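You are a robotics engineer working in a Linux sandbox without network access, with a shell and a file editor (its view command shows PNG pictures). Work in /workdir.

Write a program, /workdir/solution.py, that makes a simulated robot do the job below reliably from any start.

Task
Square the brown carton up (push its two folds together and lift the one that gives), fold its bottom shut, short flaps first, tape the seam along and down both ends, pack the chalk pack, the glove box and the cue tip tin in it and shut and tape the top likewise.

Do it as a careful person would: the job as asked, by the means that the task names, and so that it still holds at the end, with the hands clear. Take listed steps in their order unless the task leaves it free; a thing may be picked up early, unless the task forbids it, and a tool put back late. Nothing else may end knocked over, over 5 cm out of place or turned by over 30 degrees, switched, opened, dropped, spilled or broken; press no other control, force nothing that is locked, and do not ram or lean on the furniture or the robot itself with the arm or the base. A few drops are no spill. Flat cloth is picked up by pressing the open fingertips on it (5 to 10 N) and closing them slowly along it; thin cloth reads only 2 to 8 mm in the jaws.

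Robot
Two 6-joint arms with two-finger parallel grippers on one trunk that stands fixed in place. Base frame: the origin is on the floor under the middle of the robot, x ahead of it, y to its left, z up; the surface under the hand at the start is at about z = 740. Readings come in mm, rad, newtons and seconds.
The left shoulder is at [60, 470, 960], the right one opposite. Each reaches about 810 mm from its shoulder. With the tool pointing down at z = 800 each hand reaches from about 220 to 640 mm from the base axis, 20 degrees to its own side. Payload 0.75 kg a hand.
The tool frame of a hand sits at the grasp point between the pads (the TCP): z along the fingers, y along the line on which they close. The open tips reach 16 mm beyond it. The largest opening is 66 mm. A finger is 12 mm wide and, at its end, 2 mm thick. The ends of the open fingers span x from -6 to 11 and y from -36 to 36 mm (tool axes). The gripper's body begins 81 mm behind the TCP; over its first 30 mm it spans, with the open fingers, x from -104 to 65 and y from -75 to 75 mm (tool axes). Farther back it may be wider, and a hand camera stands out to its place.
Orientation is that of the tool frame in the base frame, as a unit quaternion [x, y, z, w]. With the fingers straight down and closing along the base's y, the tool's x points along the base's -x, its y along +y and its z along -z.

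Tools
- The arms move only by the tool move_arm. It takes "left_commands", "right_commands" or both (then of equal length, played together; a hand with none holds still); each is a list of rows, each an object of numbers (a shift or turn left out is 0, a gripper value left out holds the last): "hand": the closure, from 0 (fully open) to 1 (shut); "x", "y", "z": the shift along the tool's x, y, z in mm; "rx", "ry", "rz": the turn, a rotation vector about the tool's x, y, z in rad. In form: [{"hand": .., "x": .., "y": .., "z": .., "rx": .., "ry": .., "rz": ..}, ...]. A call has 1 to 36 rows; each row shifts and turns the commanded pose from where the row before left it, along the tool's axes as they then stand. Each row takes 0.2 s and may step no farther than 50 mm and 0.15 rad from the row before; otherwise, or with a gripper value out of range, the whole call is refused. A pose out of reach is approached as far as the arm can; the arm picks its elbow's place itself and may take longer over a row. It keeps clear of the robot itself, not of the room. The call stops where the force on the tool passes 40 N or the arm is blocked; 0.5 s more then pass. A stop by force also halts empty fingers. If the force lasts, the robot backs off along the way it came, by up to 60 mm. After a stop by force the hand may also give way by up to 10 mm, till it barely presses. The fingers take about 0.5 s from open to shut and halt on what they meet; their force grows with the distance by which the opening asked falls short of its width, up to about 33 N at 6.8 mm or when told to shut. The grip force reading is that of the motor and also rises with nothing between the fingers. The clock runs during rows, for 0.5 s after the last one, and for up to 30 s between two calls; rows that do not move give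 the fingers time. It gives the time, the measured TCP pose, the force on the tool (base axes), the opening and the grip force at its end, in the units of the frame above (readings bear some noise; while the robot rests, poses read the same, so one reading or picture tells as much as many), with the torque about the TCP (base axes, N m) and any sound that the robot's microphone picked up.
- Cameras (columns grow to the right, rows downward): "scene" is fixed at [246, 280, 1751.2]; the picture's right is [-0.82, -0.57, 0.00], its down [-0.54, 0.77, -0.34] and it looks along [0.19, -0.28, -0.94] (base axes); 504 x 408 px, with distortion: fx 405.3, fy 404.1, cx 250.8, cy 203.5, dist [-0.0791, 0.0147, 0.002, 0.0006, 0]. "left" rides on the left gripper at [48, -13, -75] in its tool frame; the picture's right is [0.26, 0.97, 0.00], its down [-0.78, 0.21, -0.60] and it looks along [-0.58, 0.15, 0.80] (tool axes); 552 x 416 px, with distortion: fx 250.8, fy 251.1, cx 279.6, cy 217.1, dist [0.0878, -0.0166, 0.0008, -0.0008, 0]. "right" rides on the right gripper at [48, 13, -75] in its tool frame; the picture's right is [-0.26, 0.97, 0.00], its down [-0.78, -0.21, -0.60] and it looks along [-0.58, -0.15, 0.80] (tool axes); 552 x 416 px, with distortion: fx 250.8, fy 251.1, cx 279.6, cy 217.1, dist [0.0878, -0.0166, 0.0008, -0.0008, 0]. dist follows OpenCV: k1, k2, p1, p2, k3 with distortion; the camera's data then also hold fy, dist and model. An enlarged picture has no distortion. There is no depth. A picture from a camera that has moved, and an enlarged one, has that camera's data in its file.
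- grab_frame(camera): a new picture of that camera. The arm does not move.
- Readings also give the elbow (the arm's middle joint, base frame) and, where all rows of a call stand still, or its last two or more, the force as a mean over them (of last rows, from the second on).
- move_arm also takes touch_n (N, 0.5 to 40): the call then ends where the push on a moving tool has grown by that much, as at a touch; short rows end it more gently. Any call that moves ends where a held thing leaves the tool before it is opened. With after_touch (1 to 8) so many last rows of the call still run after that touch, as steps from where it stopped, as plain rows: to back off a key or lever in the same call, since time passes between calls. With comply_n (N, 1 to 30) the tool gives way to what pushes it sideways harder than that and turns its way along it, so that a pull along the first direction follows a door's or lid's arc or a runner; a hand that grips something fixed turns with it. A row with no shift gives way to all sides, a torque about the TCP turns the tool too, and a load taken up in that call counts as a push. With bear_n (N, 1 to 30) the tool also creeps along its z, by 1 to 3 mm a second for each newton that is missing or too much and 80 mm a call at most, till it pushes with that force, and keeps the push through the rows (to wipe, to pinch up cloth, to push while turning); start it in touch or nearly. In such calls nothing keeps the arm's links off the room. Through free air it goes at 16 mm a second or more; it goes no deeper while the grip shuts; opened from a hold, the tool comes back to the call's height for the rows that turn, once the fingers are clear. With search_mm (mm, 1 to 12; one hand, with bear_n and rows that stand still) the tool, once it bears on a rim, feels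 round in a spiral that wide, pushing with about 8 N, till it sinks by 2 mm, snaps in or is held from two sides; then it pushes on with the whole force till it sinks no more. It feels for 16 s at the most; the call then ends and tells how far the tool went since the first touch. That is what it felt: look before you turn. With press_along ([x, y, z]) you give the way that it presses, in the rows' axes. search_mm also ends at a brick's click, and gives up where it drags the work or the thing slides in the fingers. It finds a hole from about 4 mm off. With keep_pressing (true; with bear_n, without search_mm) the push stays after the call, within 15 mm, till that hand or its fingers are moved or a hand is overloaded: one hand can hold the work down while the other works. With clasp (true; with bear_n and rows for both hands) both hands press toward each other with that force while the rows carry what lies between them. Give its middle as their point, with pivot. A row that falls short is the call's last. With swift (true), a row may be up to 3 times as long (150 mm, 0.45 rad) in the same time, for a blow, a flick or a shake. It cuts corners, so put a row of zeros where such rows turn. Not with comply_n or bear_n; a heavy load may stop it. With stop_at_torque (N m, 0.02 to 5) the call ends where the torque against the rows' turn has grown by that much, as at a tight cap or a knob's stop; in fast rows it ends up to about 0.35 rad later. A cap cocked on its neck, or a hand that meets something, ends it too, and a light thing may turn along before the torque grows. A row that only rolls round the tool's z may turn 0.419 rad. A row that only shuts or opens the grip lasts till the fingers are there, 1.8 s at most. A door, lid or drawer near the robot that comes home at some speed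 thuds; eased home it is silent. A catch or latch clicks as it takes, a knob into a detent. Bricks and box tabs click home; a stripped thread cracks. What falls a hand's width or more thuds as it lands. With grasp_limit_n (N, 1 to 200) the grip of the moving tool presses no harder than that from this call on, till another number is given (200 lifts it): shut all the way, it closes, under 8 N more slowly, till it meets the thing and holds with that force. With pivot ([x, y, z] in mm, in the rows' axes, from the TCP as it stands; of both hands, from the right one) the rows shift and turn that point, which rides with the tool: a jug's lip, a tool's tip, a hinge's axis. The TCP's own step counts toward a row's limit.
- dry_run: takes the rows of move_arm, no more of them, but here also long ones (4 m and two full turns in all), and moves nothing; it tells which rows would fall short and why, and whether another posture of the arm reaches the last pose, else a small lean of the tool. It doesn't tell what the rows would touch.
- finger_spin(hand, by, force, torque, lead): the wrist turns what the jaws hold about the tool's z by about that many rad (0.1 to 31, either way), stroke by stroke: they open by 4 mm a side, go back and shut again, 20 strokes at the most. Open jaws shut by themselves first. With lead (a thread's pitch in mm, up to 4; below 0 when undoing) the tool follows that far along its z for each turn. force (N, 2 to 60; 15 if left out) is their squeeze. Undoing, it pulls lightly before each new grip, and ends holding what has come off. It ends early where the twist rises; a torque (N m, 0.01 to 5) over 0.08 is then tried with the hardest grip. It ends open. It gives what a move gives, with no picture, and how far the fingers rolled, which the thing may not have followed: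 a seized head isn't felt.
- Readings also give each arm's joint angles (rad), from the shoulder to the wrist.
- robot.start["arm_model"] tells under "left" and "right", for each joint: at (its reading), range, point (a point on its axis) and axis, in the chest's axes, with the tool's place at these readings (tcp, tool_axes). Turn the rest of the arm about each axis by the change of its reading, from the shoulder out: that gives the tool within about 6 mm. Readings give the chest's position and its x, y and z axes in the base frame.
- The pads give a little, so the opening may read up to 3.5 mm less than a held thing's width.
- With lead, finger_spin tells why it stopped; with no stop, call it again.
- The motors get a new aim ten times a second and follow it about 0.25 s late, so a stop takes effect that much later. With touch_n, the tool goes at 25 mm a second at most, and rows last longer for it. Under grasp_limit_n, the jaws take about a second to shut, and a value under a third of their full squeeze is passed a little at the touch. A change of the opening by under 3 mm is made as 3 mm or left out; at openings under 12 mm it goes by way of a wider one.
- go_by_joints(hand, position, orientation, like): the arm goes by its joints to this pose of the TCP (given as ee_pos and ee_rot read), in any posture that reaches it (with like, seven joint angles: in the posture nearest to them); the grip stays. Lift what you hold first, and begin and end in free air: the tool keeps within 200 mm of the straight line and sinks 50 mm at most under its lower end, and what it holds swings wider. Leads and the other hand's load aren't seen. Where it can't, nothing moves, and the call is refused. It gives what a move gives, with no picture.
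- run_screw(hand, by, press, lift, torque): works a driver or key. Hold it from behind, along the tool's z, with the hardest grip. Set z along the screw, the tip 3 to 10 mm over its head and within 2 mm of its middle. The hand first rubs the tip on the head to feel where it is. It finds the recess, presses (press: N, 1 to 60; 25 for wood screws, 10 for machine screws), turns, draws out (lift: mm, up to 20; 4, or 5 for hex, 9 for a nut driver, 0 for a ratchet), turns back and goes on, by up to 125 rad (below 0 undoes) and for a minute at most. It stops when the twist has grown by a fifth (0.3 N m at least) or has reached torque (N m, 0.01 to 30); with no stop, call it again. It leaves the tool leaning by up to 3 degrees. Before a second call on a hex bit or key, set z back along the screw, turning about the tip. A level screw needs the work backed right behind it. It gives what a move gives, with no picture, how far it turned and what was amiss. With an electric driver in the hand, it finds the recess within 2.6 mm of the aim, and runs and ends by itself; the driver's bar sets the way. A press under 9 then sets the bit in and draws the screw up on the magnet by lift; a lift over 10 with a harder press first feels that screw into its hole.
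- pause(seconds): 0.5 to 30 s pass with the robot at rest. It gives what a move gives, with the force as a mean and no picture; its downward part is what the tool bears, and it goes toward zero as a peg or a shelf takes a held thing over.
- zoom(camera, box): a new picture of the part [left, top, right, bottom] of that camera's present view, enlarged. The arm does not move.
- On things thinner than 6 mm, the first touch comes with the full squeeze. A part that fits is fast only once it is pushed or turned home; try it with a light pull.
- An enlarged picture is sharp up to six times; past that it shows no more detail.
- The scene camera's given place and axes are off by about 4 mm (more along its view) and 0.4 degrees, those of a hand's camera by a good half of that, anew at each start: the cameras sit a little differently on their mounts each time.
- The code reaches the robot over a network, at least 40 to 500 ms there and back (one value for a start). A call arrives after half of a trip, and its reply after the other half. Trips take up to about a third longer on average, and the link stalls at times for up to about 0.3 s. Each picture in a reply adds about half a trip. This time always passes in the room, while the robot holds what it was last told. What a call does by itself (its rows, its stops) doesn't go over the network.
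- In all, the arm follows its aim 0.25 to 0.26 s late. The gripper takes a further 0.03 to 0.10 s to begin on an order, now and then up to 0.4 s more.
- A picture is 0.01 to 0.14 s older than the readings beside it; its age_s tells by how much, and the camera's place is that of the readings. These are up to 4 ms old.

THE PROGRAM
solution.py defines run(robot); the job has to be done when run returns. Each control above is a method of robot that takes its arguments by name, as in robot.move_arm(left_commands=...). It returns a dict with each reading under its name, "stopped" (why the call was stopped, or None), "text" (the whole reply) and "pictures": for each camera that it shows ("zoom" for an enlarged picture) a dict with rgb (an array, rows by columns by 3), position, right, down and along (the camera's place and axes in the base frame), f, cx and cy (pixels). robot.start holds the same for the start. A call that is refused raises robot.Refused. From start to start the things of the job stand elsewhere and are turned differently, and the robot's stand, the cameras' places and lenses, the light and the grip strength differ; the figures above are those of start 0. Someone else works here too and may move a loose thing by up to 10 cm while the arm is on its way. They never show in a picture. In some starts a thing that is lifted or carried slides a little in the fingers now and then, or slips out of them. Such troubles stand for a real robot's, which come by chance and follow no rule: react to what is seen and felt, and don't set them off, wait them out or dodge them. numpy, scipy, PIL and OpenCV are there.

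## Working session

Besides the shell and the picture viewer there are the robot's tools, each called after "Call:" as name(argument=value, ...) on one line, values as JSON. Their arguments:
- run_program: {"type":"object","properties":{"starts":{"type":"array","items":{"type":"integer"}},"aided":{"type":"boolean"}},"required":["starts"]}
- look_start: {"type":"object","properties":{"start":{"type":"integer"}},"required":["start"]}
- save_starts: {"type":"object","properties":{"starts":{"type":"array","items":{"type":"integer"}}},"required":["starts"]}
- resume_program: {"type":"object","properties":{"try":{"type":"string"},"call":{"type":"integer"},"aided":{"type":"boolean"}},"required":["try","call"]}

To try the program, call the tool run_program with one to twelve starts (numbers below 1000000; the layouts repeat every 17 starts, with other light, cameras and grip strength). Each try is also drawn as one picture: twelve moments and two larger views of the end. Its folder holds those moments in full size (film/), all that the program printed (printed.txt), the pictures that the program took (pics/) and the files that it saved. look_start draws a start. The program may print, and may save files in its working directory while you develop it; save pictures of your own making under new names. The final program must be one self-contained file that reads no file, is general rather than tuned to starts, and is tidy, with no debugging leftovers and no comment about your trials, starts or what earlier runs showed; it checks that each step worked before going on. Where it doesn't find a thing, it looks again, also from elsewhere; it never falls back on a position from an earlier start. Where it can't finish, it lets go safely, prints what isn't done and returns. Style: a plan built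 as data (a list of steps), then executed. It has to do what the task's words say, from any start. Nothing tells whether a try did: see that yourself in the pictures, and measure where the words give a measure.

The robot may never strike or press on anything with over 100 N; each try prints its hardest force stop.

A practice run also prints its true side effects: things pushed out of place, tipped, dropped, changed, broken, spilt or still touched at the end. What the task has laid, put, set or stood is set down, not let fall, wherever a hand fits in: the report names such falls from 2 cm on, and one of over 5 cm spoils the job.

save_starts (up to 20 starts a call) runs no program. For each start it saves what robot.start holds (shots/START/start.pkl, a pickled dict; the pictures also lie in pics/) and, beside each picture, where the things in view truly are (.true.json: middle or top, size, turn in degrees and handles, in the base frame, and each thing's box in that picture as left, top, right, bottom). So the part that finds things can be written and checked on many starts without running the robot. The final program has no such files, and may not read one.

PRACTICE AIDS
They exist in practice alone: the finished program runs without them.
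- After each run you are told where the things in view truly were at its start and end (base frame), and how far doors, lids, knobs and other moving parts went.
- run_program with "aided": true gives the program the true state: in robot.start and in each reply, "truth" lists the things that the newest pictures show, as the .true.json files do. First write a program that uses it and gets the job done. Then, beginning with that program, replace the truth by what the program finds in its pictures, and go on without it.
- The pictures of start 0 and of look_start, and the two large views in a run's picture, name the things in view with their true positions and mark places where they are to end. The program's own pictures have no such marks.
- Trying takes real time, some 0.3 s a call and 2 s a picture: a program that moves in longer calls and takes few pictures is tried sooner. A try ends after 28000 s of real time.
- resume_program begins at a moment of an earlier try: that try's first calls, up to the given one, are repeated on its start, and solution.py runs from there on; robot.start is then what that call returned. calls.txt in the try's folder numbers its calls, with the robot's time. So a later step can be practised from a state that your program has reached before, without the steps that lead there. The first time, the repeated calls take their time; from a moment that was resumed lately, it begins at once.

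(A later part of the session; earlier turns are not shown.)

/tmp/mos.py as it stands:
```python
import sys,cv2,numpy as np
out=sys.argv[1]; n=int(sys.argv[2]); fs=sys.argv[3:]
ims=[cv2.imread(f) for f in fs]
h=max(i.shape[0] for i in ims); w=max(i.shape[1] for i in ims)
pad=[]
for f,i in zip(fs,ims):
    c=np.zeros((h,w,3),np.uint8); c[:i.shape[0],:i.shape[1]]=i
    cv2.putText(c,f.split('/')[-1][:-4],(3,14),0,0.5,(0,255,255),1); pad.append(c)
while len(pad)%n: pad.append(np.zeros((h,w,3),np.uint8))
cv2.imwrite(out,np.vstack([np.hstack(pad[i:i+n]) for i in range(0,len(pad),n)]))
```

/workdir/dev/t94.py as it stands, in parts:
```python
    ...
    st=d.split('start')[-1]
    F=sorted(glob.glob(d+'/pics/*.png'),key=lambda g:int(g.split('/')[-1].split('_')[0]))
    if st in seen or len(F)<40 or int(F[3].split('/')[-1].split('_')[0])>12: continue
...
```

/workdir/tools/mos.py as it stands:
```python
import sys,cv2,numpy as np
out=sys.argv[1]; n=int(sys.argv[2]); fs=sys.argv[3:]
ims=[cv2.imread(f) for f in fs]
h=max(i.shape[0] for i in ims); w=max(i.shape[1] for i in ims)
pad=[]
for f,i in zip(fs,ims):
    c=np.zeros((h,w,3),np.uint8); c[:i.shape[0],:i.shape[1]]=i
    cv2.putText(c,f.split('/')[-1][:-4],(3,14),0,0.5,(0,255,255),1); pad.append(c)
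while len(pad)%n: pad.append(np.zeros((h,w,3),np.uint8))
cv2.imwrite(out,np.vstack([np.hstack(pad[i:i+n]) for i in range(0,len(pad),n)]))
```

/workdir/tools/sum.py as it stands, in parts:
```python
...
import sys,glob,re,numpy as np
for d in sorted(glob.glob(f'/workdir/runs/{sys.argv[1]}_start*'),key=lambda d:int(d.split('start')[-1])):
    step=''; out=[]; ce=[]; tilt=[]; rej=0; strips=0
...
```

View /tmp/m.png

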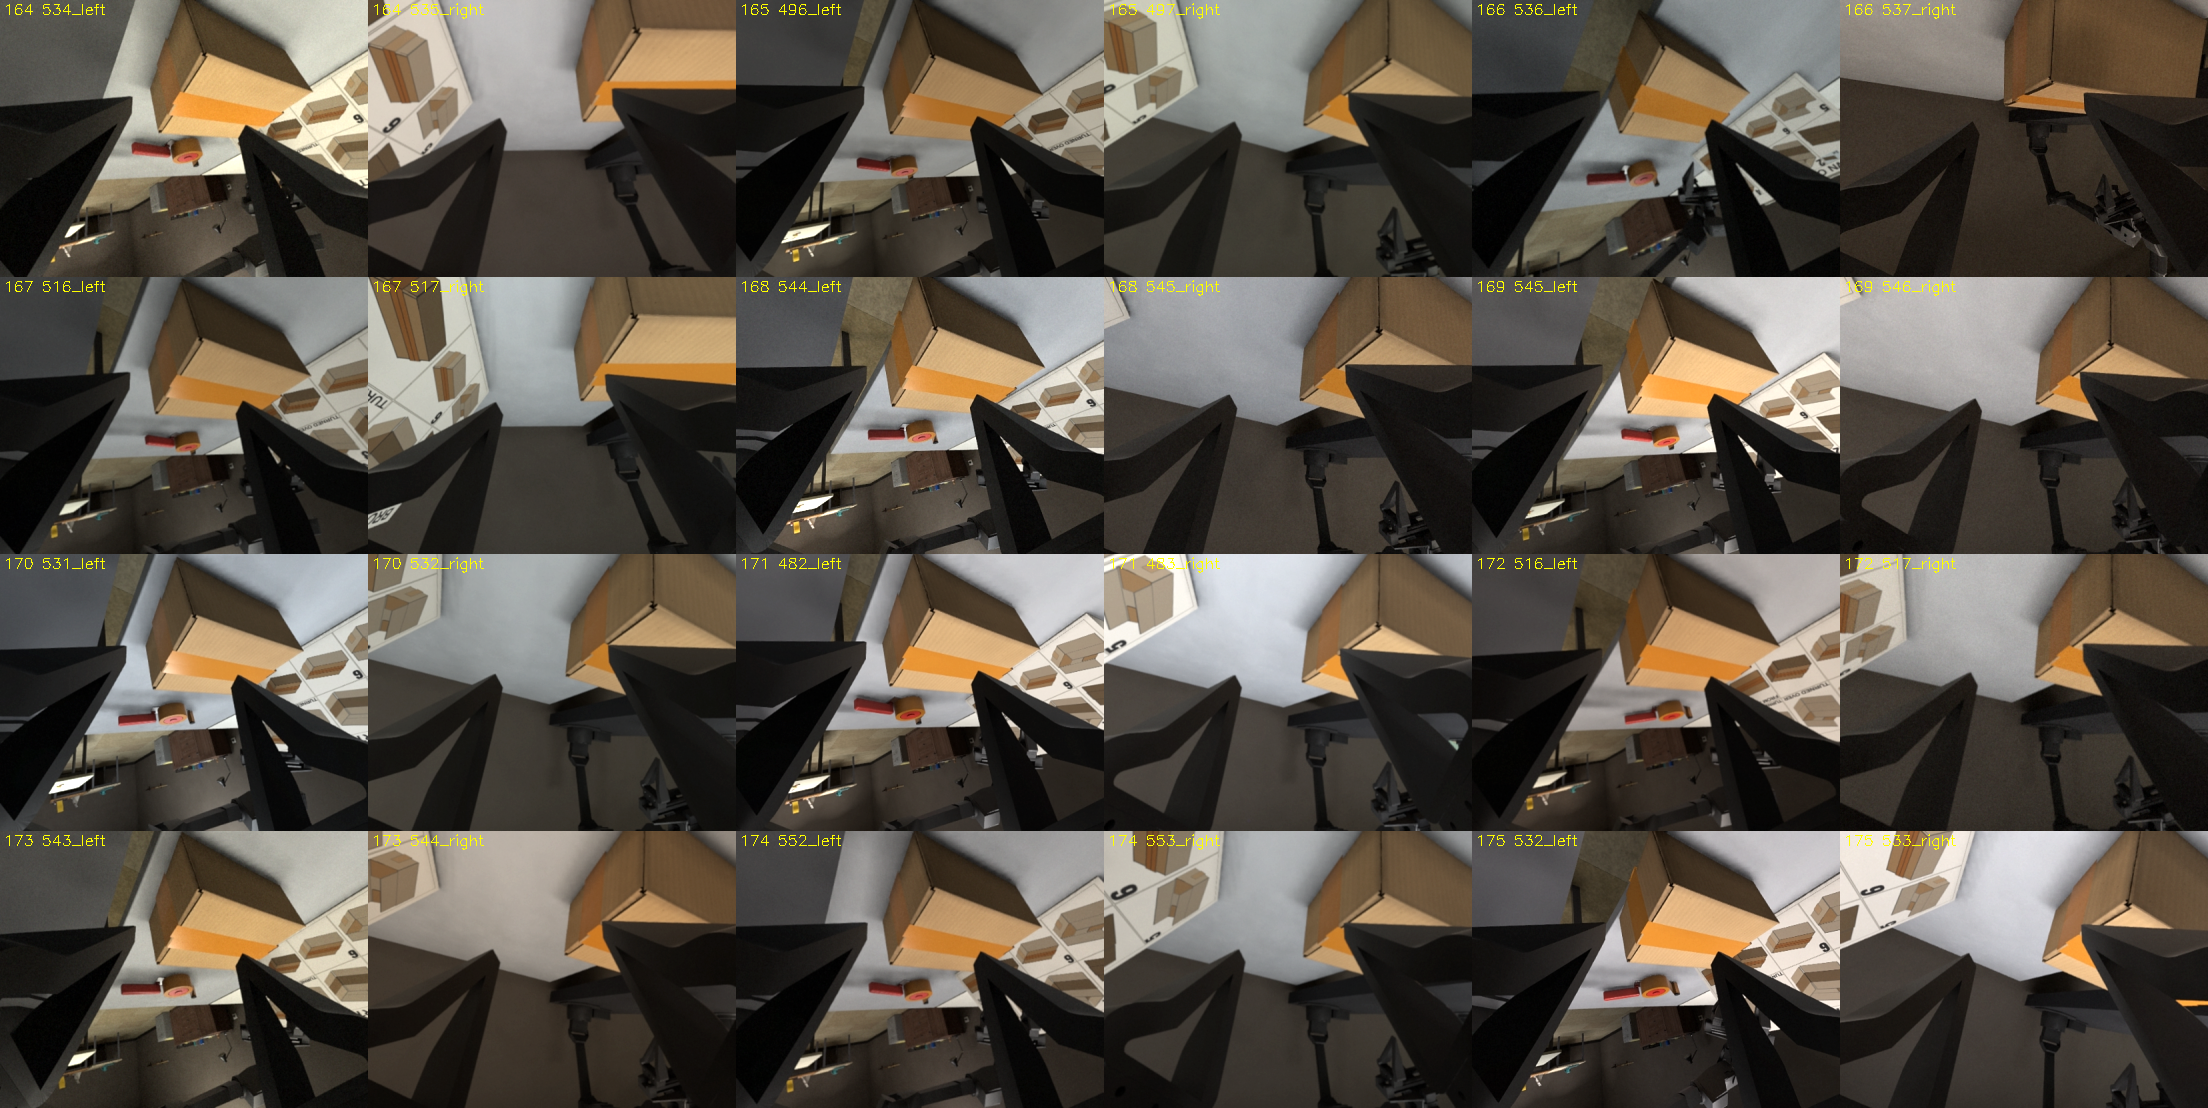

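View /workdir/runs/128_start174/film.png

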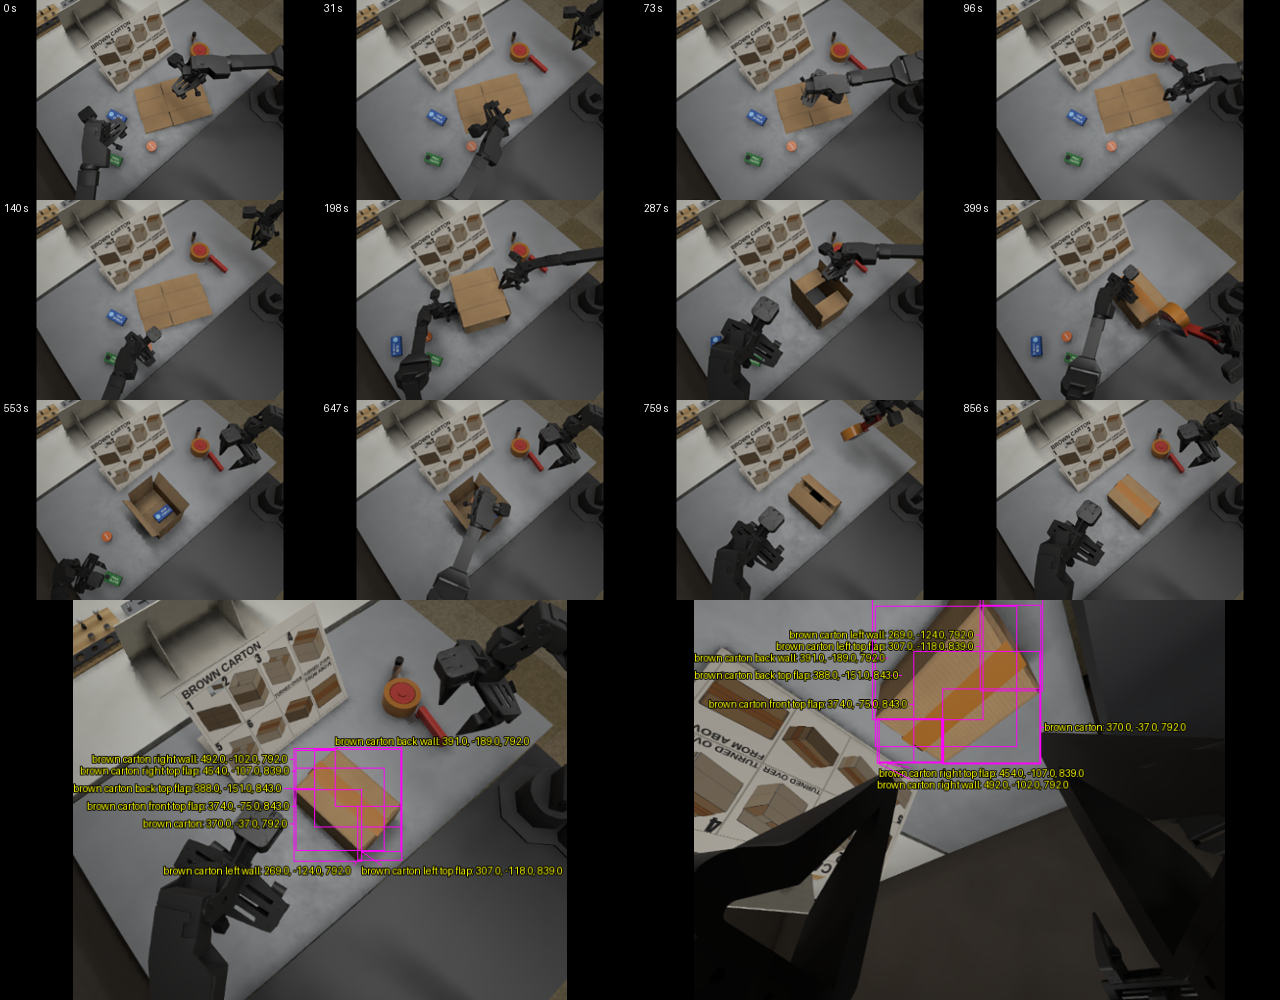

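```bash
cd /workdir && grep -n -i "left the tool" runs/128_start174/calls.txt | cut -c1-300; head -c 600 runs/128_start174/calls.txt; echo; ls runs/128_start174/pics | grep png | tr '\n' ' '
```

```text
1 0.8 s go_by_joints
2 1.6 s go_by_joints
3 5.0 s move_arm
4 5.0 s grab_frame
5 5.1 s grab_frame
6 5.2 s zoom
7 11.7 s move_arm
8 11.8 s grab_frame
9 13.6 s move_arm
10 13.7 s grab_frame
11 16.6 s move_arm
12 16.6 s grab_frame
13 19.4 s move_arm
14 19.5 s grab_frame
15 21.6 s move_arm
16 21.7 s grab_frame
17 23.4 s move_arm
18 23.4 s grab_frame
19 24.5 s move_arm
20 24.5 s grab_frame
21 26.4 s move_arm
22 26.4 s grab_frame
23 29.3 s move_arm
24 29.4 s grab_frame
25 30.7 s move_arm
26 30.8 s grab_frame
27 38.7 s move_arm
28 38.7 s grab_frame
29 40.4 s move_arm
30 40.5 s grab_frame
31 42.7 s mov
000_left.png 000_right.png 000_scene.png 004_scene.png 005_scene.png 006_zoom.png 009_left.png 011_left.png 013_left.png 016_left.png 018_left.png 020_left.png 023_left.png 025_left.png 027_left.png 030_left.png 033_left.png 035_left.png 037_left.png 040_left.png 042_left.png 044_left.png 046_left.png 049_left.png 054_right.png 057_right.png 059_right.png 062_right.png 064_right.png 066_right.png 069_right.png 072_right.png 074_right.png 076_right.png 079_right.png 081_right.png 083_right.png 085_right.png 088_right.png 092_right.png 096_right.png 098_right.png 101_scene.png 102_zoom.png 104_zoom.png 105_left.png 108_zoom.png 109_left.png 111_zoom.png 112_left.png 123_zoom.png 124_left.png 126_zoom.png 127_left.png 129_zoom.png 130_left.png 142_zoom.png 143_left.png 145_zoom.png 146_right.png 148_zoom.png 149_left.png 150_right.png 152_zoom.png 153_left.png 154_right.png 169_zoom.png 170_left.png 171_right.png 172_zoom.png 173_left.png 174_right.png 177_zoom.png 178_left.png 179_right.png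 185_zoom.png 186_left.png 187_right.png 188_zoom.png 189_left.png 190_right.png 192_zoom.png 193_left.png 194_right.png 200_zoom.png 201_left.png 202_right.png 203_zoom.png 204_left.png 205_right.png 208_zoom.png 209_left.png 210_right.png 218_zoom.png 219_left.png 220_right.png 222_zoom.png 223_left.png 224_right.png 231_zoom.png 232_left.png 233_right.png 234_zoom.png 235_left.png 236_right.png 238_zoom.png 239_right.png 241_zoom.png 242_right.png 244_zoom.png 245_right.png 252_right.png 254_zoom.png 255_left.png 260_right.png 280_zoom.png 281_right.png 283_zoom.png 284_left.png 285_right.png 287_zoom.png 288_left.png 289_right.png 291_zoom.png 292_left.png 293_right.png 295_zoom.png 296_left.png 297_right.png 303_zoom.png 304_left.png 305_right.png 306_zoom.png 307_left.png 308_right.png 309_zoom.png 310_left.png 311_right.png 313_zoom.png 314_left.png 315_right.png 321_zoom.png 322_left.png 323_right.png 324_zoom.png 325_left.png 326_right.png 328_zoom.png 329_left.png 331_zoom.png 332_left.png 335_zoom.png 336_left.png 342_zoom.png 343_right.png 350_left.png 352_zoom.png 353_left.png 354_right.png 356_zoom.png 357_left.png 359_zoom.png 360_left.png 362_zoom.png 363_left.png 367_zoom.png 368_left.png 370_zoom.png 371_left.png 374_zoom.png 375_left.png 377_zoom.png 378_left.png 383_zoom.png 384_right.png 395_left.png 397_zoom.png 398_left.png 399_right.png 401_zoom.png 402_left.png 404_zoom.png 405_left.png 407_zoom.png 408_left.png 417_zoom.png 418_left.png 419_right.png 421_zoom.png 422_left.png 424_zoom.png 425_left.png 427_zoom.png 428_left.png 433_zoom.png 434_right.png 441_left.png 443_zoom.png 444_left.png 445_right.png 448_zoom.png 449_left.png 450_right.png 457_zoom.png 458_left.png 459_right.png 461_zoom.png 462_left.png 463_right.png 469_zoom.png 470_left.png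 471_right.png 472_zoom.png 473_left.png 474_right.png 476_zoom.png 477_left.png 478_right.png 485_zoom.png 486_left.png 487_right.png 489_zoom.png 490_left.png 491_right.png 497_zoom.png 498_left.png 499_right.png 500_zoom.png 501_left.png 502_right.png 504_zoom.png 505_right.png 507_zoom.png 508_right.png 510_zoom.png 511_right.png 518_right.png 520_zoom.png 521_left.png 525_right.png 543_zoom.png 544_right.png 547_zoom.png 548_left.png 549_right.png 551_zoom.png 552_left.png 553_right.png 555_zoom.png 556_right.png 
```

```bash
cd /workdir && P=runs/128_start174/pics && python3 tools/mos.py /tmp/m.png 4 $P/401_zoom.png $P/402_left.png $P/407_zoom.png $P/408_left.png $P/417_zoom.png $P/418_left.png $P/421_zoom.png $P/422_left.png $P/427_zoom.png $P/428_left.png $P/443_zoom.png $P/444_left.png
```

```text
(no output)
```

View /tmp/m.png

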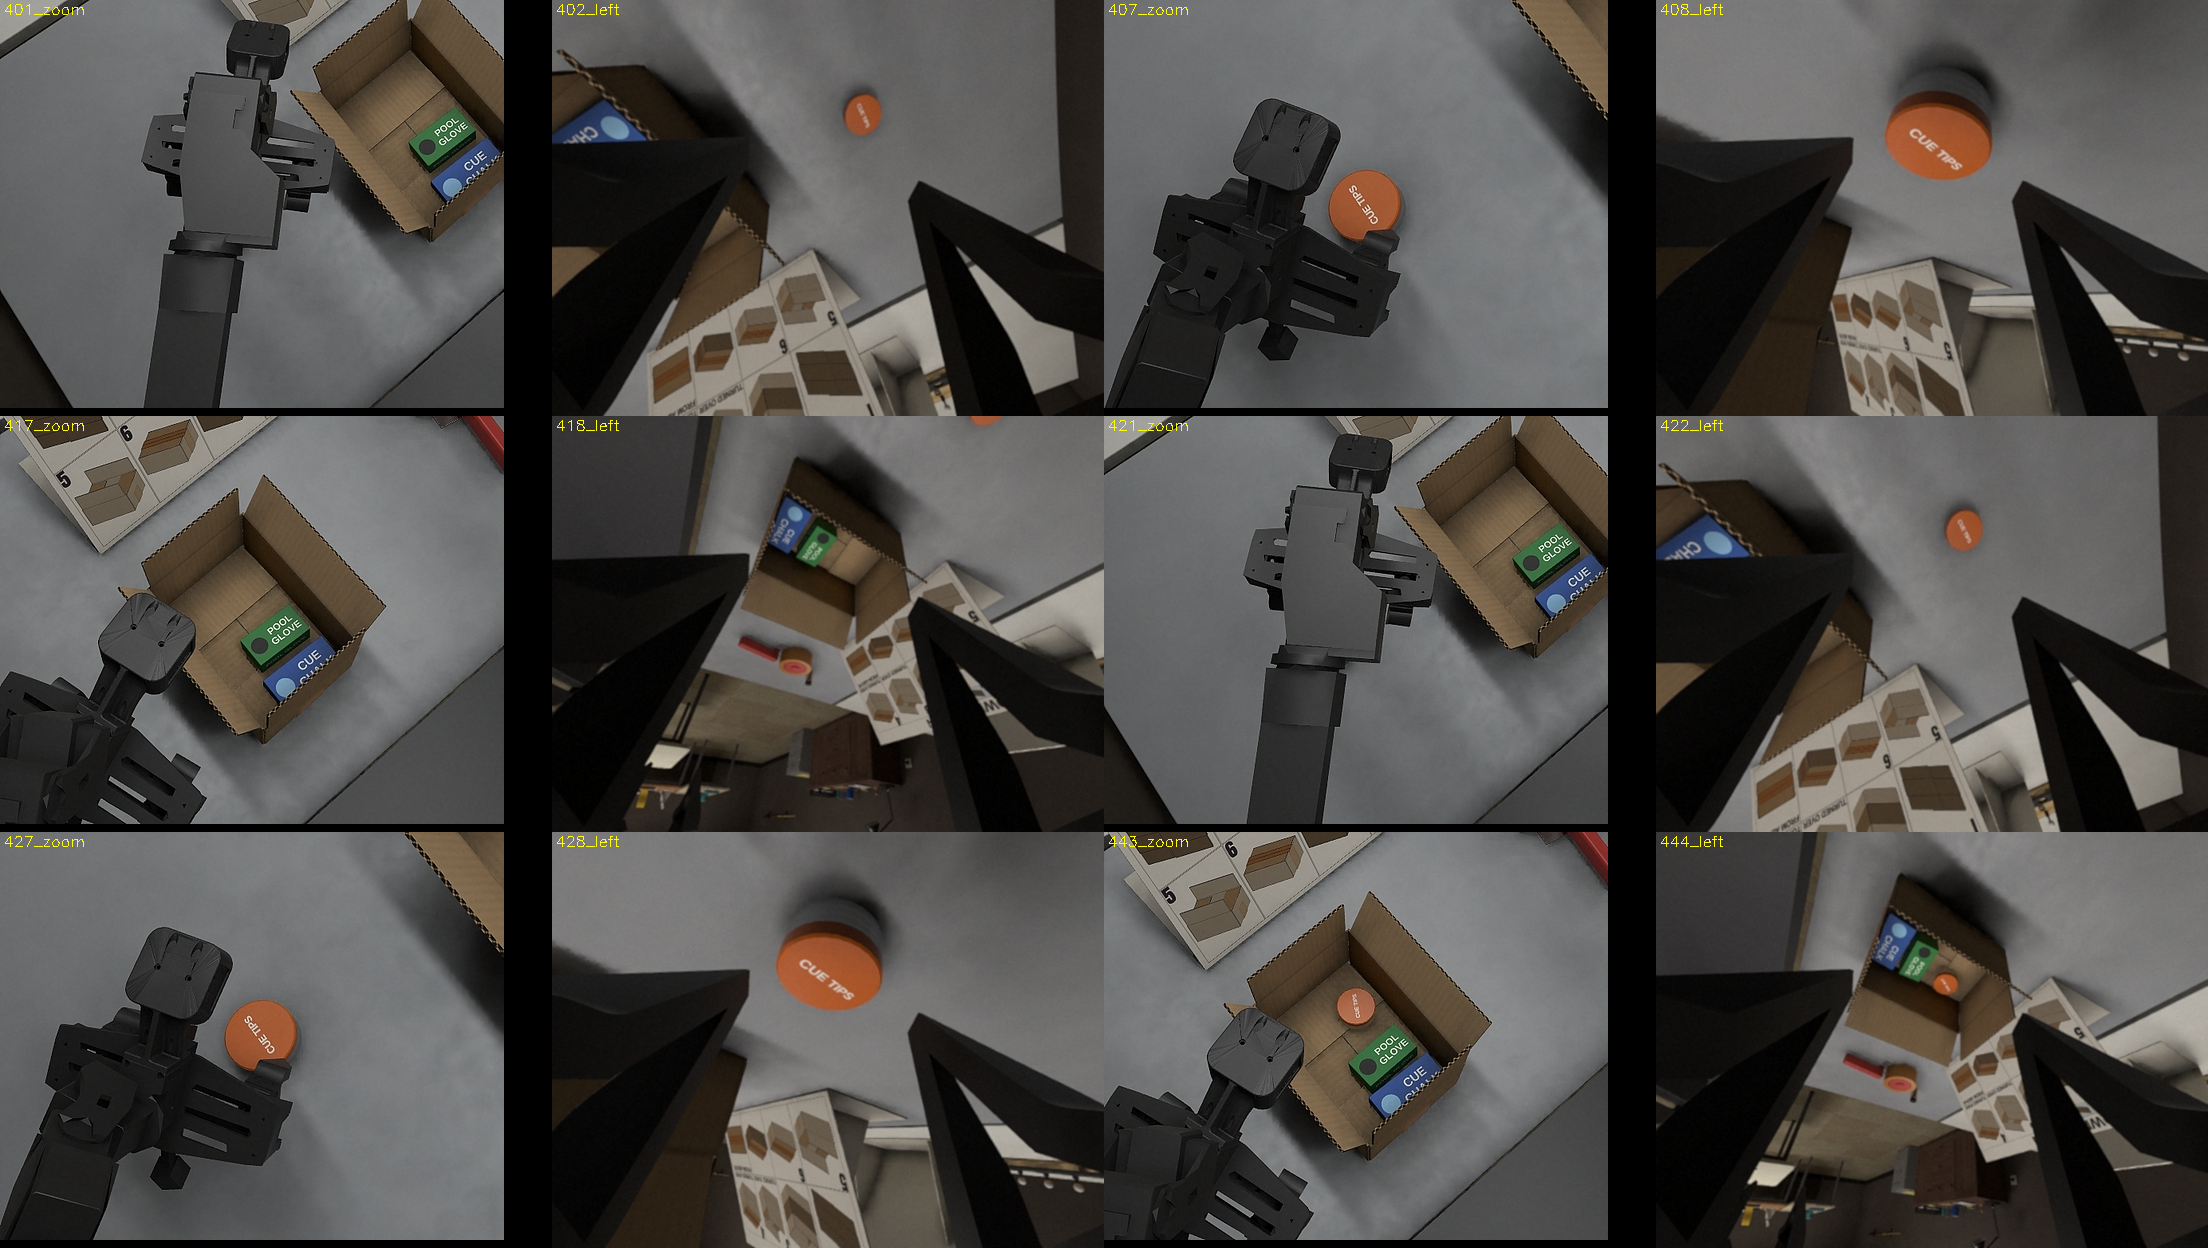

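```bash
cd /workdir && sed -n 1,520p solution.py
```

```text
"""Square up a flat carton, fold and tape its bottom, pack three things, fold and tape its top.

Lengths are in mm, forces in N, joint angles in rad and all other angles in degrees.
"""
from collections import namedtuple
from contextlib import suppress
from dataclasses import dataclass, field, replace
from functools import lru_cache
from itertools import dropwhile, product

import cv2
import numpy as np
from scipy.spatial.transform import Rotation

X, Y, Z = np.eye(3)
ZERO = np.zeros(3)
SIDE = {"left": 1, "right": -1}
TABLE = 740.0


class Setback(Exception):
    """A step did not go as it should."""


# ---------------------------------------------------------------- geometry

def cos(degrees):
    return np.cos(np.radians(degrees))


def sin(degrees):
    return np.sin(np.radians(degrees))


def norm(v):
    return float(np.linalg.norm(v))


def unit(v):
    return np.asarray(v, float) / norm(v)


def cross(a, b):
    return np.array([a[1] * b[2] - a[2] * b[1], a[2] * b[0] - a[0] * b[2], a[0] * b[1] - a[1] * b[0]])


def heading(degrees):
    return np.array([cos(degrees), sin(degrees), 0.0])


def wrap(degrees, period=360):
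    return (degrees + period / 2) % period - period / 2


def turn(vector):
    """The rotation by a rotation vector given in degrees."""
    return cv2.Rodrigues(np.radians(np.asarray(vector, float)))[0]


def angle_between(A, B):
    return np.degrees(np.arccos(np.clip((np.trace(A.T @ B) - 1) / 2, -1, 1)))


def frame(z, x):
    """The axes with the given z whose x is as near to the given one as can be."""
    z = unit(z)
    y = unit(cross(z, x))
    return np.column_stack([cross(y, z), y, z])


def leaning(towards, degrees):
    """The direction of fingers that point down and lean their tips that far towards a side."""
    return towards * sin(degrees) - Z * cos(degrees)


# ---------------------------------------------------------------- kinematics

UPPER_ARM, FOREARM, HAND = np.array([59.55, 0.0, 300.0]), 300.0, 199.7
JOINT_LOW = np.radians([-175, -104, 22, -175, 6, -175])
JOINT_HIGH = np.radians([175, 70, 178, 175, 126, 175])
JOINT_STIFFNESS = np.array([80.0, 450, 350, 60, 90, 15])
JOINT_FRICTION = np.array([0.004, 0.0095, 0.009, 0.004, 0.004, 0.007])
JOINT_SAG = np.array([0, 0.0355, 0.038, 0.11, 0.075, 0])


def shoulder(hand):
    return np.array([60.0, 470.0 * SIDE[hand], 960.0])


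def about_y(a):
    c, s = np.cos(a), np.sin(a)
    return np.array([[c, 0, s], [0, 1, 0], [-s, 0, c]])


def about_z(a):
    c, s = np.cos(a), np.sin(a)
    return np.array([[c, -s, 0], [s, c, 0], [0, 0, 1]])


def chain(hand, q):
    """The tool's place and axes, and a point on each joint's axis with that axis."""
    waist = about_z(q[0])
    forearm = waist @ about_y(q[1] + q[2])
    rolled = forearm @ about_z(q[3])
    R = rolled @ about_y(q[4]) @ about_z(q[5])
    base = shoulder(hand)
    elbow = base + waist @ about_y(q[1]) @ UPPER_ARM
    wrist = elbow + FOREARM * forearm[:, 2]
    axes = [Z, waist[:, 1], waist[:, 1], forearm[:, 2], rolled[:, 1], R[:, 2]]
    return wrist + HAND * R[:, 2], R, [base, base, elbow, wrist, wrist, wrist], axes


def forward(hand, q):
    return chain(hand, q)[:2]


def inverse(hand, p, R):
    """The joint angles for a tool pose; out of reach, the elbow leaves its range."""
    d = p - HAND * R[:, 2] - shoulder(hand)
    upper, crook = norm(UPPER_ARM), np.arctan2(UPPER_ARM[0], UPPER_ARM[2])
    bend = np.arccos(np.clip((d @ d - upper ** 2 - FOREARM ** 2) / (2 * upper * FOREARM), -1, 1))
    inner = np.arctan2(FOREARM * np.sin(bend), upper + FOREARM * np.cos(bend))
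    arm = [np.arctan2(d[1], d[0]), np.arctan2(norm(d[:2]), d[2]) - inner - crook, bend + crook]
    M = (about_z(arm[0]) @ about_y(arm[1] + arm[2])).T @ R
    return np.array(arm + [np.arctan2(M[1, 2], M[0, 2]), np.arccos(np.clip(M[2, 2], -1, 1)), np.arctan2(M[2, 1], -M[2, 0])])


def joint_margin(q):
    return np.degrees(min((q - JOINT_LOW).min(), (JOINT_HIGH - q).min()))


@dataclass
class Aim:
    """Where the tool's point `at` is to be, the tool's axes, its push there and its closure."""
    p: np.ndarray
    R: np.ndarray
    push: np.ndarray = field(default_factory=ZERO.copy)
    grip: float = None
    at: np.ndarray = field(default_factory=ZERO.copy)

    @property
    def tcp(self):
        return self.p - self.R @ self.at

    def but(self, shift=ZERO, **changes):
        return replace(self, p=self.p + shift, **changes)

    def towards(self, other, t):
        p = self.tcp + self.R @ other.at
        R = self.R @ Rotation.from_rotvec(Rotation.from_matrix(self.R.T @ other.R).as_rotvec() * t).as_matrix()
        return Aim(p + (other.p - p) * t, R, self.push + (other.push - self.push) * t, other.grip, other.at)

    def rows_to(self, other, step):
        span = max(norm(other.tcp - self.tcp) / step, angle_between(self.R, other.R) / 7,
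                   norm(other.push - self.push) / 3, 1)
        return int(np.ceil(span - 1e-6))


class Arm:
    """One arm: turns true tool poses and pushes into rows for its soft, slightly misread joints."""

    def __init__(self, hand, reading):
        self.hand = hand
        self.offset = np.zeros(6)
        self.lag = np.zeros(6)
        self.weight, self.weight_at = 0.0, ZERO
        self.carried = np.zeros((0, 3))
        self.read(reading)
        self.restart()

    def read(self, reading):
        h = self.hand
        self.read_pose = np.array(reading[h + "_ee_pos"], float), Rotation.from_quat(reading[h + "_ee_rot"]).as_matrix()
        self.read_q = inverse(h, *self.read_pose)
        self.opening, self.angles = reading[h + "_opening"], reading[h + "_joint angles"]

    def restart(self):
        """Go on from where the arm stands; the robot's commanded pose is then known only roughly."""
        self.command, self.anchored = self.read_pose, False
        self.q = self.read_q + self.offset
        self.aim = Aim(*self.pose())

    def trim(self, offset):
        self.q = self.q + offset - self.offset
        self.aim = Aim(*forward(self.hand, self.q))
        self.offset = offset

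    def pose(self):
        return forward(self.hand, self.read_q + self.offset)

    def error(self):
        p, R = self.pose()
        return p + R @ self.aim.at - self.aim.p

    def margin(self, q):
        return joint_margin(q - self.offset)

    def joints_for(self, aim):
        return inverse(self.hand, aim.tcp, aim.R)

    def ease(self, aims):
        """How far, in degrees, a path keeps from the joints' limits and from jumps of the wrist."""
        q = self.joints_for(aims[0])
        worst = self.margin(q)
        for a, b in zip(aims, aims[1:]):
            n = a.rows_to(b, 40)
            for k in range(1, n + 1):
                if worst < 0:
                    return worst
                last, q = q, self.joints_for(a.towards(b, k / n))
                worst = min(worst, self.margin(q), 45 - np.degrees(np.abs(q - last).max()))
        return worst

    def row(self, aim):
        q = self.joints_for(aim)
        if self.margin(q) < -3 or np.abs(q - self.q).max() > 0.8:
            raise Setback(f"the {self.hand} arm cannot reach {np.round(aim.tcp)}")
        self.lag = np.clip(self.lag + (q - self.q) / 0.003, -1, 1)
        self.q, self.aim = q, aim
        p, R, points, axes = chain(self.hand, q)

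        def torques(at, force):
            return np.array([axis @ cross(at - point, force) for point, axis in zip(points, axes)]) / 1000

        give = (torques(aim.p, aim.push) + torques(p + R @ self.weight_at, Z * self.weight)) / JOINT_STIFFNESS
        sag = torques(p - R[:, 2] * 120, Z) * JOINT_SAG
        p, R = forward(self.hand, q - self.offset + give + sag + JOINT_FRICTION * self.lag)
        p0, R0 = self.command
        shift, spin = R0.T @ (p - p0), Rotation.from_matrix(R0.T @ R).as_rotvec()
        shift *= 49.5 / max(49.5, norm(shift))
        spin *= 0.149 / max(0.149, norm(spin))
        self.command = p0 + R0 @ shift, R0 @ Rotation.from_rotvec(spin).as_matrix()
        row = dict(zip(("x", "y", "z", "rx", "ry", "rz"), map(float, [*shift, *spin])))
        if aim.grip is not None:
            row["hand"] = float(aim.grip)
        return row


# ---------------------------------------------------------------- shapes

class Boxes:
    """A shape made of boxes: their centres, their axes (as rows) and their half sizes."""

    CORNERS = np.array([[i, j, k] for i in (-1, 1) for j in (-1, 1) for k in (-1, 1)], float)

    def __init__(self, centres, axes, halves):
        self.centres, self.axes, self.halves = (np.asarray(v, float) for v in (centres, axes, halves))

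    @classmethod
    def of(cls, parts):
        return cls(*zip(*parts))

    def placed(self, R, origin):
        return Boxes(self.centres @ R.T + origin, self.axes @ R.T, self.halves)

    def corners(self):
        return self.centres[:, None] + (self.CORNERS * self.halves[:, None]) @ self.axes

    def distance(self, points):
        local = np.abs(np.einsum("bij,nbj->nbi", self.axes, points[:, None] - self.centres)) - self.halves
        return float((np.linalg.norm(np.maximum(local, 0), axis=2) + np.minimum(local.max(2), 0)).min())

    def without(self, box):
        return Boxes(*(np.delete(v, box, 0) for v in (self.centres, self.axes, self.halves)))

    def hit_by(self, origin, rays, reach=np.inf):
        start = np.einsum("bij,bj->bi", self.axes, origin - self.centres)
        step = (rays @ self.axes.reshape(-1, 3).T).reshape(len(rays), len(start), 3) + 1e-12
        a, b = (-self.halves - start) / step, (self.halves - start) / step
        return (np.minimum(np.maximum(a, b).min(2), reach) > np.maximum(np.minimum(a, b).max(2), 0)).any(1)

    def marks(self, spacing):
        """Points along the edges, as the box, the axis of the edge and the place in the box."""
        found = []
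        for b, half in enumerate(self.halves):
            for k in np.nonzero(half > 3.5)[0]:
                n = max(2, int(2 * half[k] / spacing))
                for t in ((np.arange(n) + 0.5) / n * 2 - 1) * (half[k] - 2):
                    for s1, s2 in ((1, 1), (1, -1), (-1, 1), (-1, -1)):
                        place = half.copy()
                        place[k], place[k - 1], place[k - 2] = t, s1 * half[k - 1], s2 * half[k - 2]
                        found.append((b, k, place))
        return [np.array(v) for v in zip(*found)]

    def points(self, box, place):
        return self.centres[box] + np.einsum("ni,nij->nj", place, self.axes[box])


def block(centre, size):
    return [(centre, np.eye(3), np.array(size) / 2)]


def drum(centre, radius, height, n=8):
    half = [radius, radius * np.tan(np.pi / 2 / n), height / 2]
    return [(centre, about_z(np.pi * k / n), half) for k in range(n)]


LENGTH, WIDTH, BOARD, FLAP = 220.0, 150.0, 3.5, 76.0
LONG_CREASE, SHORT_CREASE = 50.75, 46.5


def tube(skew, lower=(0, 0, 0, 0), upper=(0, 0, 0, 0)):
    """The carton round its middle, its length along x; flaps count from -y, +x, +y, -x, inward positive."""
    a, b = X * LENGTH / 2, heading(180 - skew) * WIDTH / 2
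    parts = []
    for i, (middle, along) in enumerate(((-b, a), (a, b), (b, -a), (-a, -b))):
        d = unit(along)
        out = cross(d, Z)
        middle = middle + out * BOARD / 2
        crease, half_flap = (SHORT_CREASE, 72.0) if i % 2 else (LONG_CREASE, 107.2)
        parts.append((middle, [d, out, Z], [norm(along) + 0.4, BOARD / 2, crease]))
        for end, angle in ((-Z, lower[i]), (Z, upper[i])):
            u = end * cos(angle) - out * sin(angle)
            parts.append((middle + end * crease + u * FLAP / 2, [d, cross(u, d), u], [half_flap, BOARD / 2, FLAP / 2]))
    return Boxes.of(parts)


LYING, INVERTED, UPRIGHT = "lying", "inverted", "upright"
MIDDLE = {INVERTED: 126.25, UPRIGHT: 52.5}


@dataclass
class Carton:
    """The carton's stance, pose, skew and upper flaps.

    Lying, the pose is that of the wall it lies on, with the open ends along the heading;
    else it is that of its middle, with the seam along the heading.
    """
    stance: str
    pose: np.ndarray
    skew: float = 90.0
    flaps: tuple = (0, 0, 0, 0)
    taped: bool = False

    @property
    def axes(self):
        return heading(self.pose[2]), heading(self.pose[2] + 90)

    @property
    def crease(self):
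        return TABLE + MIDDLE[self.stance] + LONG_CREASE

    def point(self, along, across, z):
        ahead, left = self.axes
        return np.array([self.pose[0], self.pose[1], z]) + ahead * along + left * across

    def local(self, point):
        return np.array([(point - self.point(0, 0, 0)) @ axis for axis in self.axes])

    def numbers(self):
        return np.array([*self.pose, self.skew, *self.flaps], float)

    def given(self, numbers):
        return replace(self, pose=np.array(numbers[:3]), skew=numbers[3], flaps=tuple(numbers[4:]))

    def shape(self):
        if self.stance == LYING:
            middle = Z * BOARD + (Z * sin(self.skew) - Y * cos(self.skew)) * WIDTH / 2
            return on_table(tube(self.skew).placed(np.column_stack([Y, Z, X]), middle), self.pose)
        lower = (90 if self.stance == UPRIGHT else 0,) * 4
        return on_table(tube(self.skew, lower, self.flaps).placed(np.eye(3), Z * MIDDLE[self.stance]), self.pose)


GUN_MIDDLE = 28.5
HANDLE = np.array([-76.0, -17, GUN_MIDDLE])
UPTURNED_SAG = 9.0
ROLL_MIDDLE, ROLL_RADIUS = np.array([36, 9, GUN_MIDDLE]), 53.5
TAPE_ROLL = drum(ROLL_MIDDLE, ROLL_RADIUS, 48)


def gun_handle(length):
    """So much of the rounded handle as lies next to the roll."""
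    middle = (-24 - length / 2, -17, GUN_MIDDLE)
    return block(middle, (length, 24, 24)) + block(middle, (length - 2, 18, 30))


def upturned(parts):
    """Parts of the gun turned over about the line on which the fingers close on its handle, which then sinks."""
    return Boxes.of(parts).placed(np.eye(3), -HANDLE).placed(turn(Y * 184.5), HANDLE - Z * UPTURNED_SAG)


def on_edge(parts, pitch, height):
    """Parts of the gun standing on a narrow side, the roll's middle that high over the origin."""
    return Boxes.of(parts).placed(np.eye(3), -ROLL_MIDDLE).placed(turn(-Y * pitch) @ turn(-X * 90), Z * height)


# Each colour is one or more ranges: middle hue, half their width and least saturation.
CARD = ((30.5, 7.5, 0.32),)
RED = ((2, 9, 0.3),)
WARM = ((15, 27, 0.25),)
ORANGE = ((17.5, 5.5, 0.38), (21, 6, 0.79))
GREEN = ((130, 30, 0.28),)
BLUE = ((218, 22, 0.28),)

Kind = namedtuple("Kind", "colour shape size period")
CHALK, GLOVE, TIN = "chalk pack", "glove box", "cue tip tin"
GUN, UPTURNED_GUN = "tape gun", "upturned tape gun"
# The gun's pitch, the height of its roll and that of its handle when it stands on a narrow side.
ON_EDGE = {"tape gun on its roll and tail": (20.6, ROLL_RADIUS, 50),
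           "tape gun on its roll and roller": (-49.4, ROLL_RADIUS, 205),
           "tape gun on its roller and tail": (174, 60.5, 35)}
KINDS = {
    CHALK: Kind(BLUE, Boxes.of(block((0, 0, 13), (96, 49, 26))), (96, 49, 26), 180),
    GLOVE: Kind(GREEN, Boxes.of(block((0, 0, 16), (80, 44, 32))), (80, 44, 32), 180),
    TIN: Kind(ORANGE, Boxes.of(drum((0, 0, 20), 25.3, 8, 6)), (51, 51, 24), 0),
    GUN: Kind(WARM, Boxes.of(TAPE_ROLL + gun_handle(129)), (307, 125, 58), 360),
    UPTURNED_GUN: Kind(WARM, upturned(TAPE_ROLL + gun_handle(129)), (307, 125, 58), 360),
    **{name: Kind(WARM, on_edge(TAPE_ROLL + gun_handle(129), pitch, height), (280, 58, 160), 360)
       for name, (pitch, height, _) in ON_EDGE.items()},
}
# The tape roll's colour is too like the card's to search by, so the gun is sought by what shows of its red hub and handle.
SOUGHT = {
    **KINDS,
    GUN: Kind(RED, Boxes.of(drum((36, 9, 50), 38, 6) + gun_handle(129)), (240, 76, 58), 360),
    UPTURNED_GUN: Kind(RED, upturned(block((-101, -17, GUN_MIDDLE), (102, 23, 24)) + block((36, 33, 5), (46, 22, 4))),
                       (240, 60, 58), 360),
    **{name: Kind(RED, on_edge(gun_handle(129), pitch, height), (129, 60, top), 360)
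       for name, (pitch, height, top) in ON_EDGE.items()},
}


def on_table(shape, pose):
    return shape.placed(turn(Z * pose[2]), [pose[0], pose[1], TABLE])


# ---------------------------------------------------------------- seeing

def ramp(v):
    return np.clip(v, 0, 1)


def tint(rgb, colour):
    """How surely, from 0 to 1, white-balanced pixels are of a colour."""
    hue, saturation, value = np.moveaxis(cv2.cvtColor(rgb, cv2.COLOR_RGB2HSV), -1, 0)
    depth = np.max([np.minimum((half - np.abs(wrap(hue - middle))) / 2, (saturation - least) / 0.08)
                    for middle, half, least in colour], 0)
    return ramp(depth + 0.5) * ramp((value - 0.22) / 0.12)


TABLE_SPOTS = np.array([(x, y, TABLE) for x in range(300, 621, 16) for y in range(-640, 481, 16)])


def table_grey(picture):
    """The colour in which a picture shows the bare table, or None."""
    rays = (TABLE_SPOTS - picture["position"]) @ np.column_stack([picture["right"], picture["down"], picture["along"]])
    pixels = ([picture["cx"], picture["cy"]] + picture["f"] * rays[:, :2] / np.maximum(rays[:, 2:], 1)).astype(int)
    columns, rows = pixels[(pixels >= 0).all(1) & (pixels < picture["rgb"].shape[1::-1]).all(1)].T
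    rgb = picture["rgb"][rows, columns] + 2.0
    grey = (np.ptp(np.log(rgb), axis=1) < 0.33) & (rgb.mean(1) > 65)
    return np.median(rgb[grey], 0) if grey.sum() > 60 else None


Match = namedtuple("Match", "box place ray normal pixel")


class View:
    """A picture, undistorted and white-balanced, with the place of its camera."""

    def __init__(self, camera, picture, white, joints):
        self.camera, self.joints = camera, joints
        self.f, self.centre = picture["f"], np.array([picture["cx"], picture["cy"]])
        rgb = np.ascontiguousarray(picture["rgb"])
        if picture.get("dist") is not None:
            given, wanted = (np.array([[self.f, 0, self.centre[0]], [0, fy, self.centre[1]], [0, 0, 1]])
                             for fy in (picture.get("fy", self.f), self.f))
            rgb = cv2.undistort(rgb, given, np.array(picture["dist"], float), None, wanted)
        self.rgb = (cv2.GaussianBlur(rgb.astype(np.float32), (0, 0), 0.5) + 2) / np.float32(white)
        self.size = np.array(rgb.shape[1::-1])
        u, _, v = np.linalg.svd(np.column_stack([picture["right"], picture["down"], picture["along"]]))
        self.given = self.C, self.R = np.array(picture["position"], float), u @ v
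        self.dusk = 0.38
        self.votes = {}

    def lit(self, rgb):
        """Pixels darker than `dusk` may be the robot, so they say nothing about what is behind."""
        return ramp((rgb.mean(-1) - self.dusk) / 0.12)

    def corrected(self, trim):
        """The camera's true place, from six numbers for its mount and six for its arm's joints."""
        C, R = self.given
        if self.joints is None:
            return C + trim[:3], turn(trim[3:6]) @ R
        p0, R0 = forward(self.camera, self.joints)
        p1, R1 = forward(self.camera, self.joints + np.radians(trim[6:]))
        return p1 + R1 @ (R0.T @ (C - p0) + trim[:3]), R1 @ turn(trim[3:6]) @ R0.T @ R

    def pixels(self, rays):
        return np.clip(self.centre + self.f * rays[..., :2] / np.maximum(rays[..., 2:], 1e-3), -8000, 8000)

    def project(self, points):
        return self.pixels((points - self.C) @ self.R)

    def sample(self, pixels):
        return cv2.remap(self.rgb, pixels.astype(np.float32), None, cv2.INTER_LINEAR, borderValue=(0.01,) * 3)

    def blank(self, shape):
        """Darkens a shape's outline, so that it says nothing about what it may hide."""
        for box in self.project(shape.corners()).astype(np.int32):
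            hull = cv2.convexHull(box)
            cv2.fillConvexPoly(self.rgb, hull, (0.01,) * 3)
            cv2.polylines(self.rgb, [hull], True, (0.01,) * 3, 7)

    def vote(self, colour):
        """Per pixel: for the colour (1), against it (-1) or silent (0)."""
        if colour not in self.votes:
            own = cv2.morphologyEx(tint(self.rgb, colour), cv2.MORPH_CLOSE, np.ones((3, 3)))
            self.votes[colour] = own - (1 - own) * self.lit(self.rgb)
        return self.votes[colour]

    def cover(self, corners, colour):
        """The votes within a shape's outline and the outline's area, both in square mm."""
        rays = (corners - self.C) @ self.R
        pixels = self.pixels(rays)
        low = np.clip(pixels.min((0, 1)), 0, self.size).astype(int)
        high = np.clip(pixels.max((0, 1)) + 2, 0, self.size).astype(int)
        if (high <= low).any():
            return np.zeros(2)
        mask = np.zeros((high - low)[::-1], np.uint8)
        for box in np.round((pixels - low) * 8).astype(np.int32):
            cv2.fillConvexPoly(mask, cv2.convexHull(box), 1, shift=3)
```

```bash
cd /workdir && cat > tools/packed.py <<'EOF'
# packed.py RUN -> /tmp/m.png : per start, the zoom that shows most of blue+green+orange-red inside the open carton (last one), and the bottom-tape check
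import sys,glob,cv2,numpy as np
ims=[]
for d in sorted(glob.glob(f'/workdir/runs/{sys.argv[1]}_start*'),key=lambda d:int(d.split('start')[-1])):
    P=sorted(glob.glob(d+'/pics/*.png'),key=lambda f:int(f.split('/')[-1].split('_')[0]))
    num=lambda f:int(f.split('/')[-1].split('_')[0])
    # gaps: a long run of calls without pictures marks a tape stroke
    gaps=[k for k in range(len(P)-1) if num(P[k+1])-num(P[k])>=14 and num(P[k])>200]
    first=gaps[0]
    pair=next(k for k in range(first+1,len(P)-1) if P[k].endswith('left.png') and P[k+1].endswith('right.png') and num(P[k+1])==num(P[k])+1)
    # last zoom+left+right triple directly after a lone left picture, before the last gap
    best=None
    for k in range(first,gaps[-1]):
        if P[k].endswith('zoom.png') and P[k-1].endswith('left.png') and not P[k-2].endswith('zoom.png') and P[k+2].endswith('right.png'):
            h=cv2.cvtColor(cv2.imread(P[k]),cv2.COLOR_BGR2HSV)
            if ((h[...,0]>50)&(h[...,0]<85)&(h[...,1]>90)).sum()>200: best=k
    for f in [P[pair],P[pair+1],P[best] if best else P[0]]:
        im=cv2.resize(cv2.imread(f),(368,277),interpolation=cv2.INTER_AREA); im=np.clip(im*1.25,0,255).astype(np.uint8)
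        cv2.putText(im,d.split('start')[-1]+' '+f.split('/')[-1][:-4],(3,14),0,0.5,(0,255,255),1); ims.append(im)
while len(ims)%6: ims.append(np.zeros_like(ims[0]))
cv2.imwrite('/tmp/m.png',np.vstack([np.hstack(ims[i:i+6]) for i in range(0,len(ims),6)]))
EOF
python3 tools/packed.py 128
```

```text
(no output)
```

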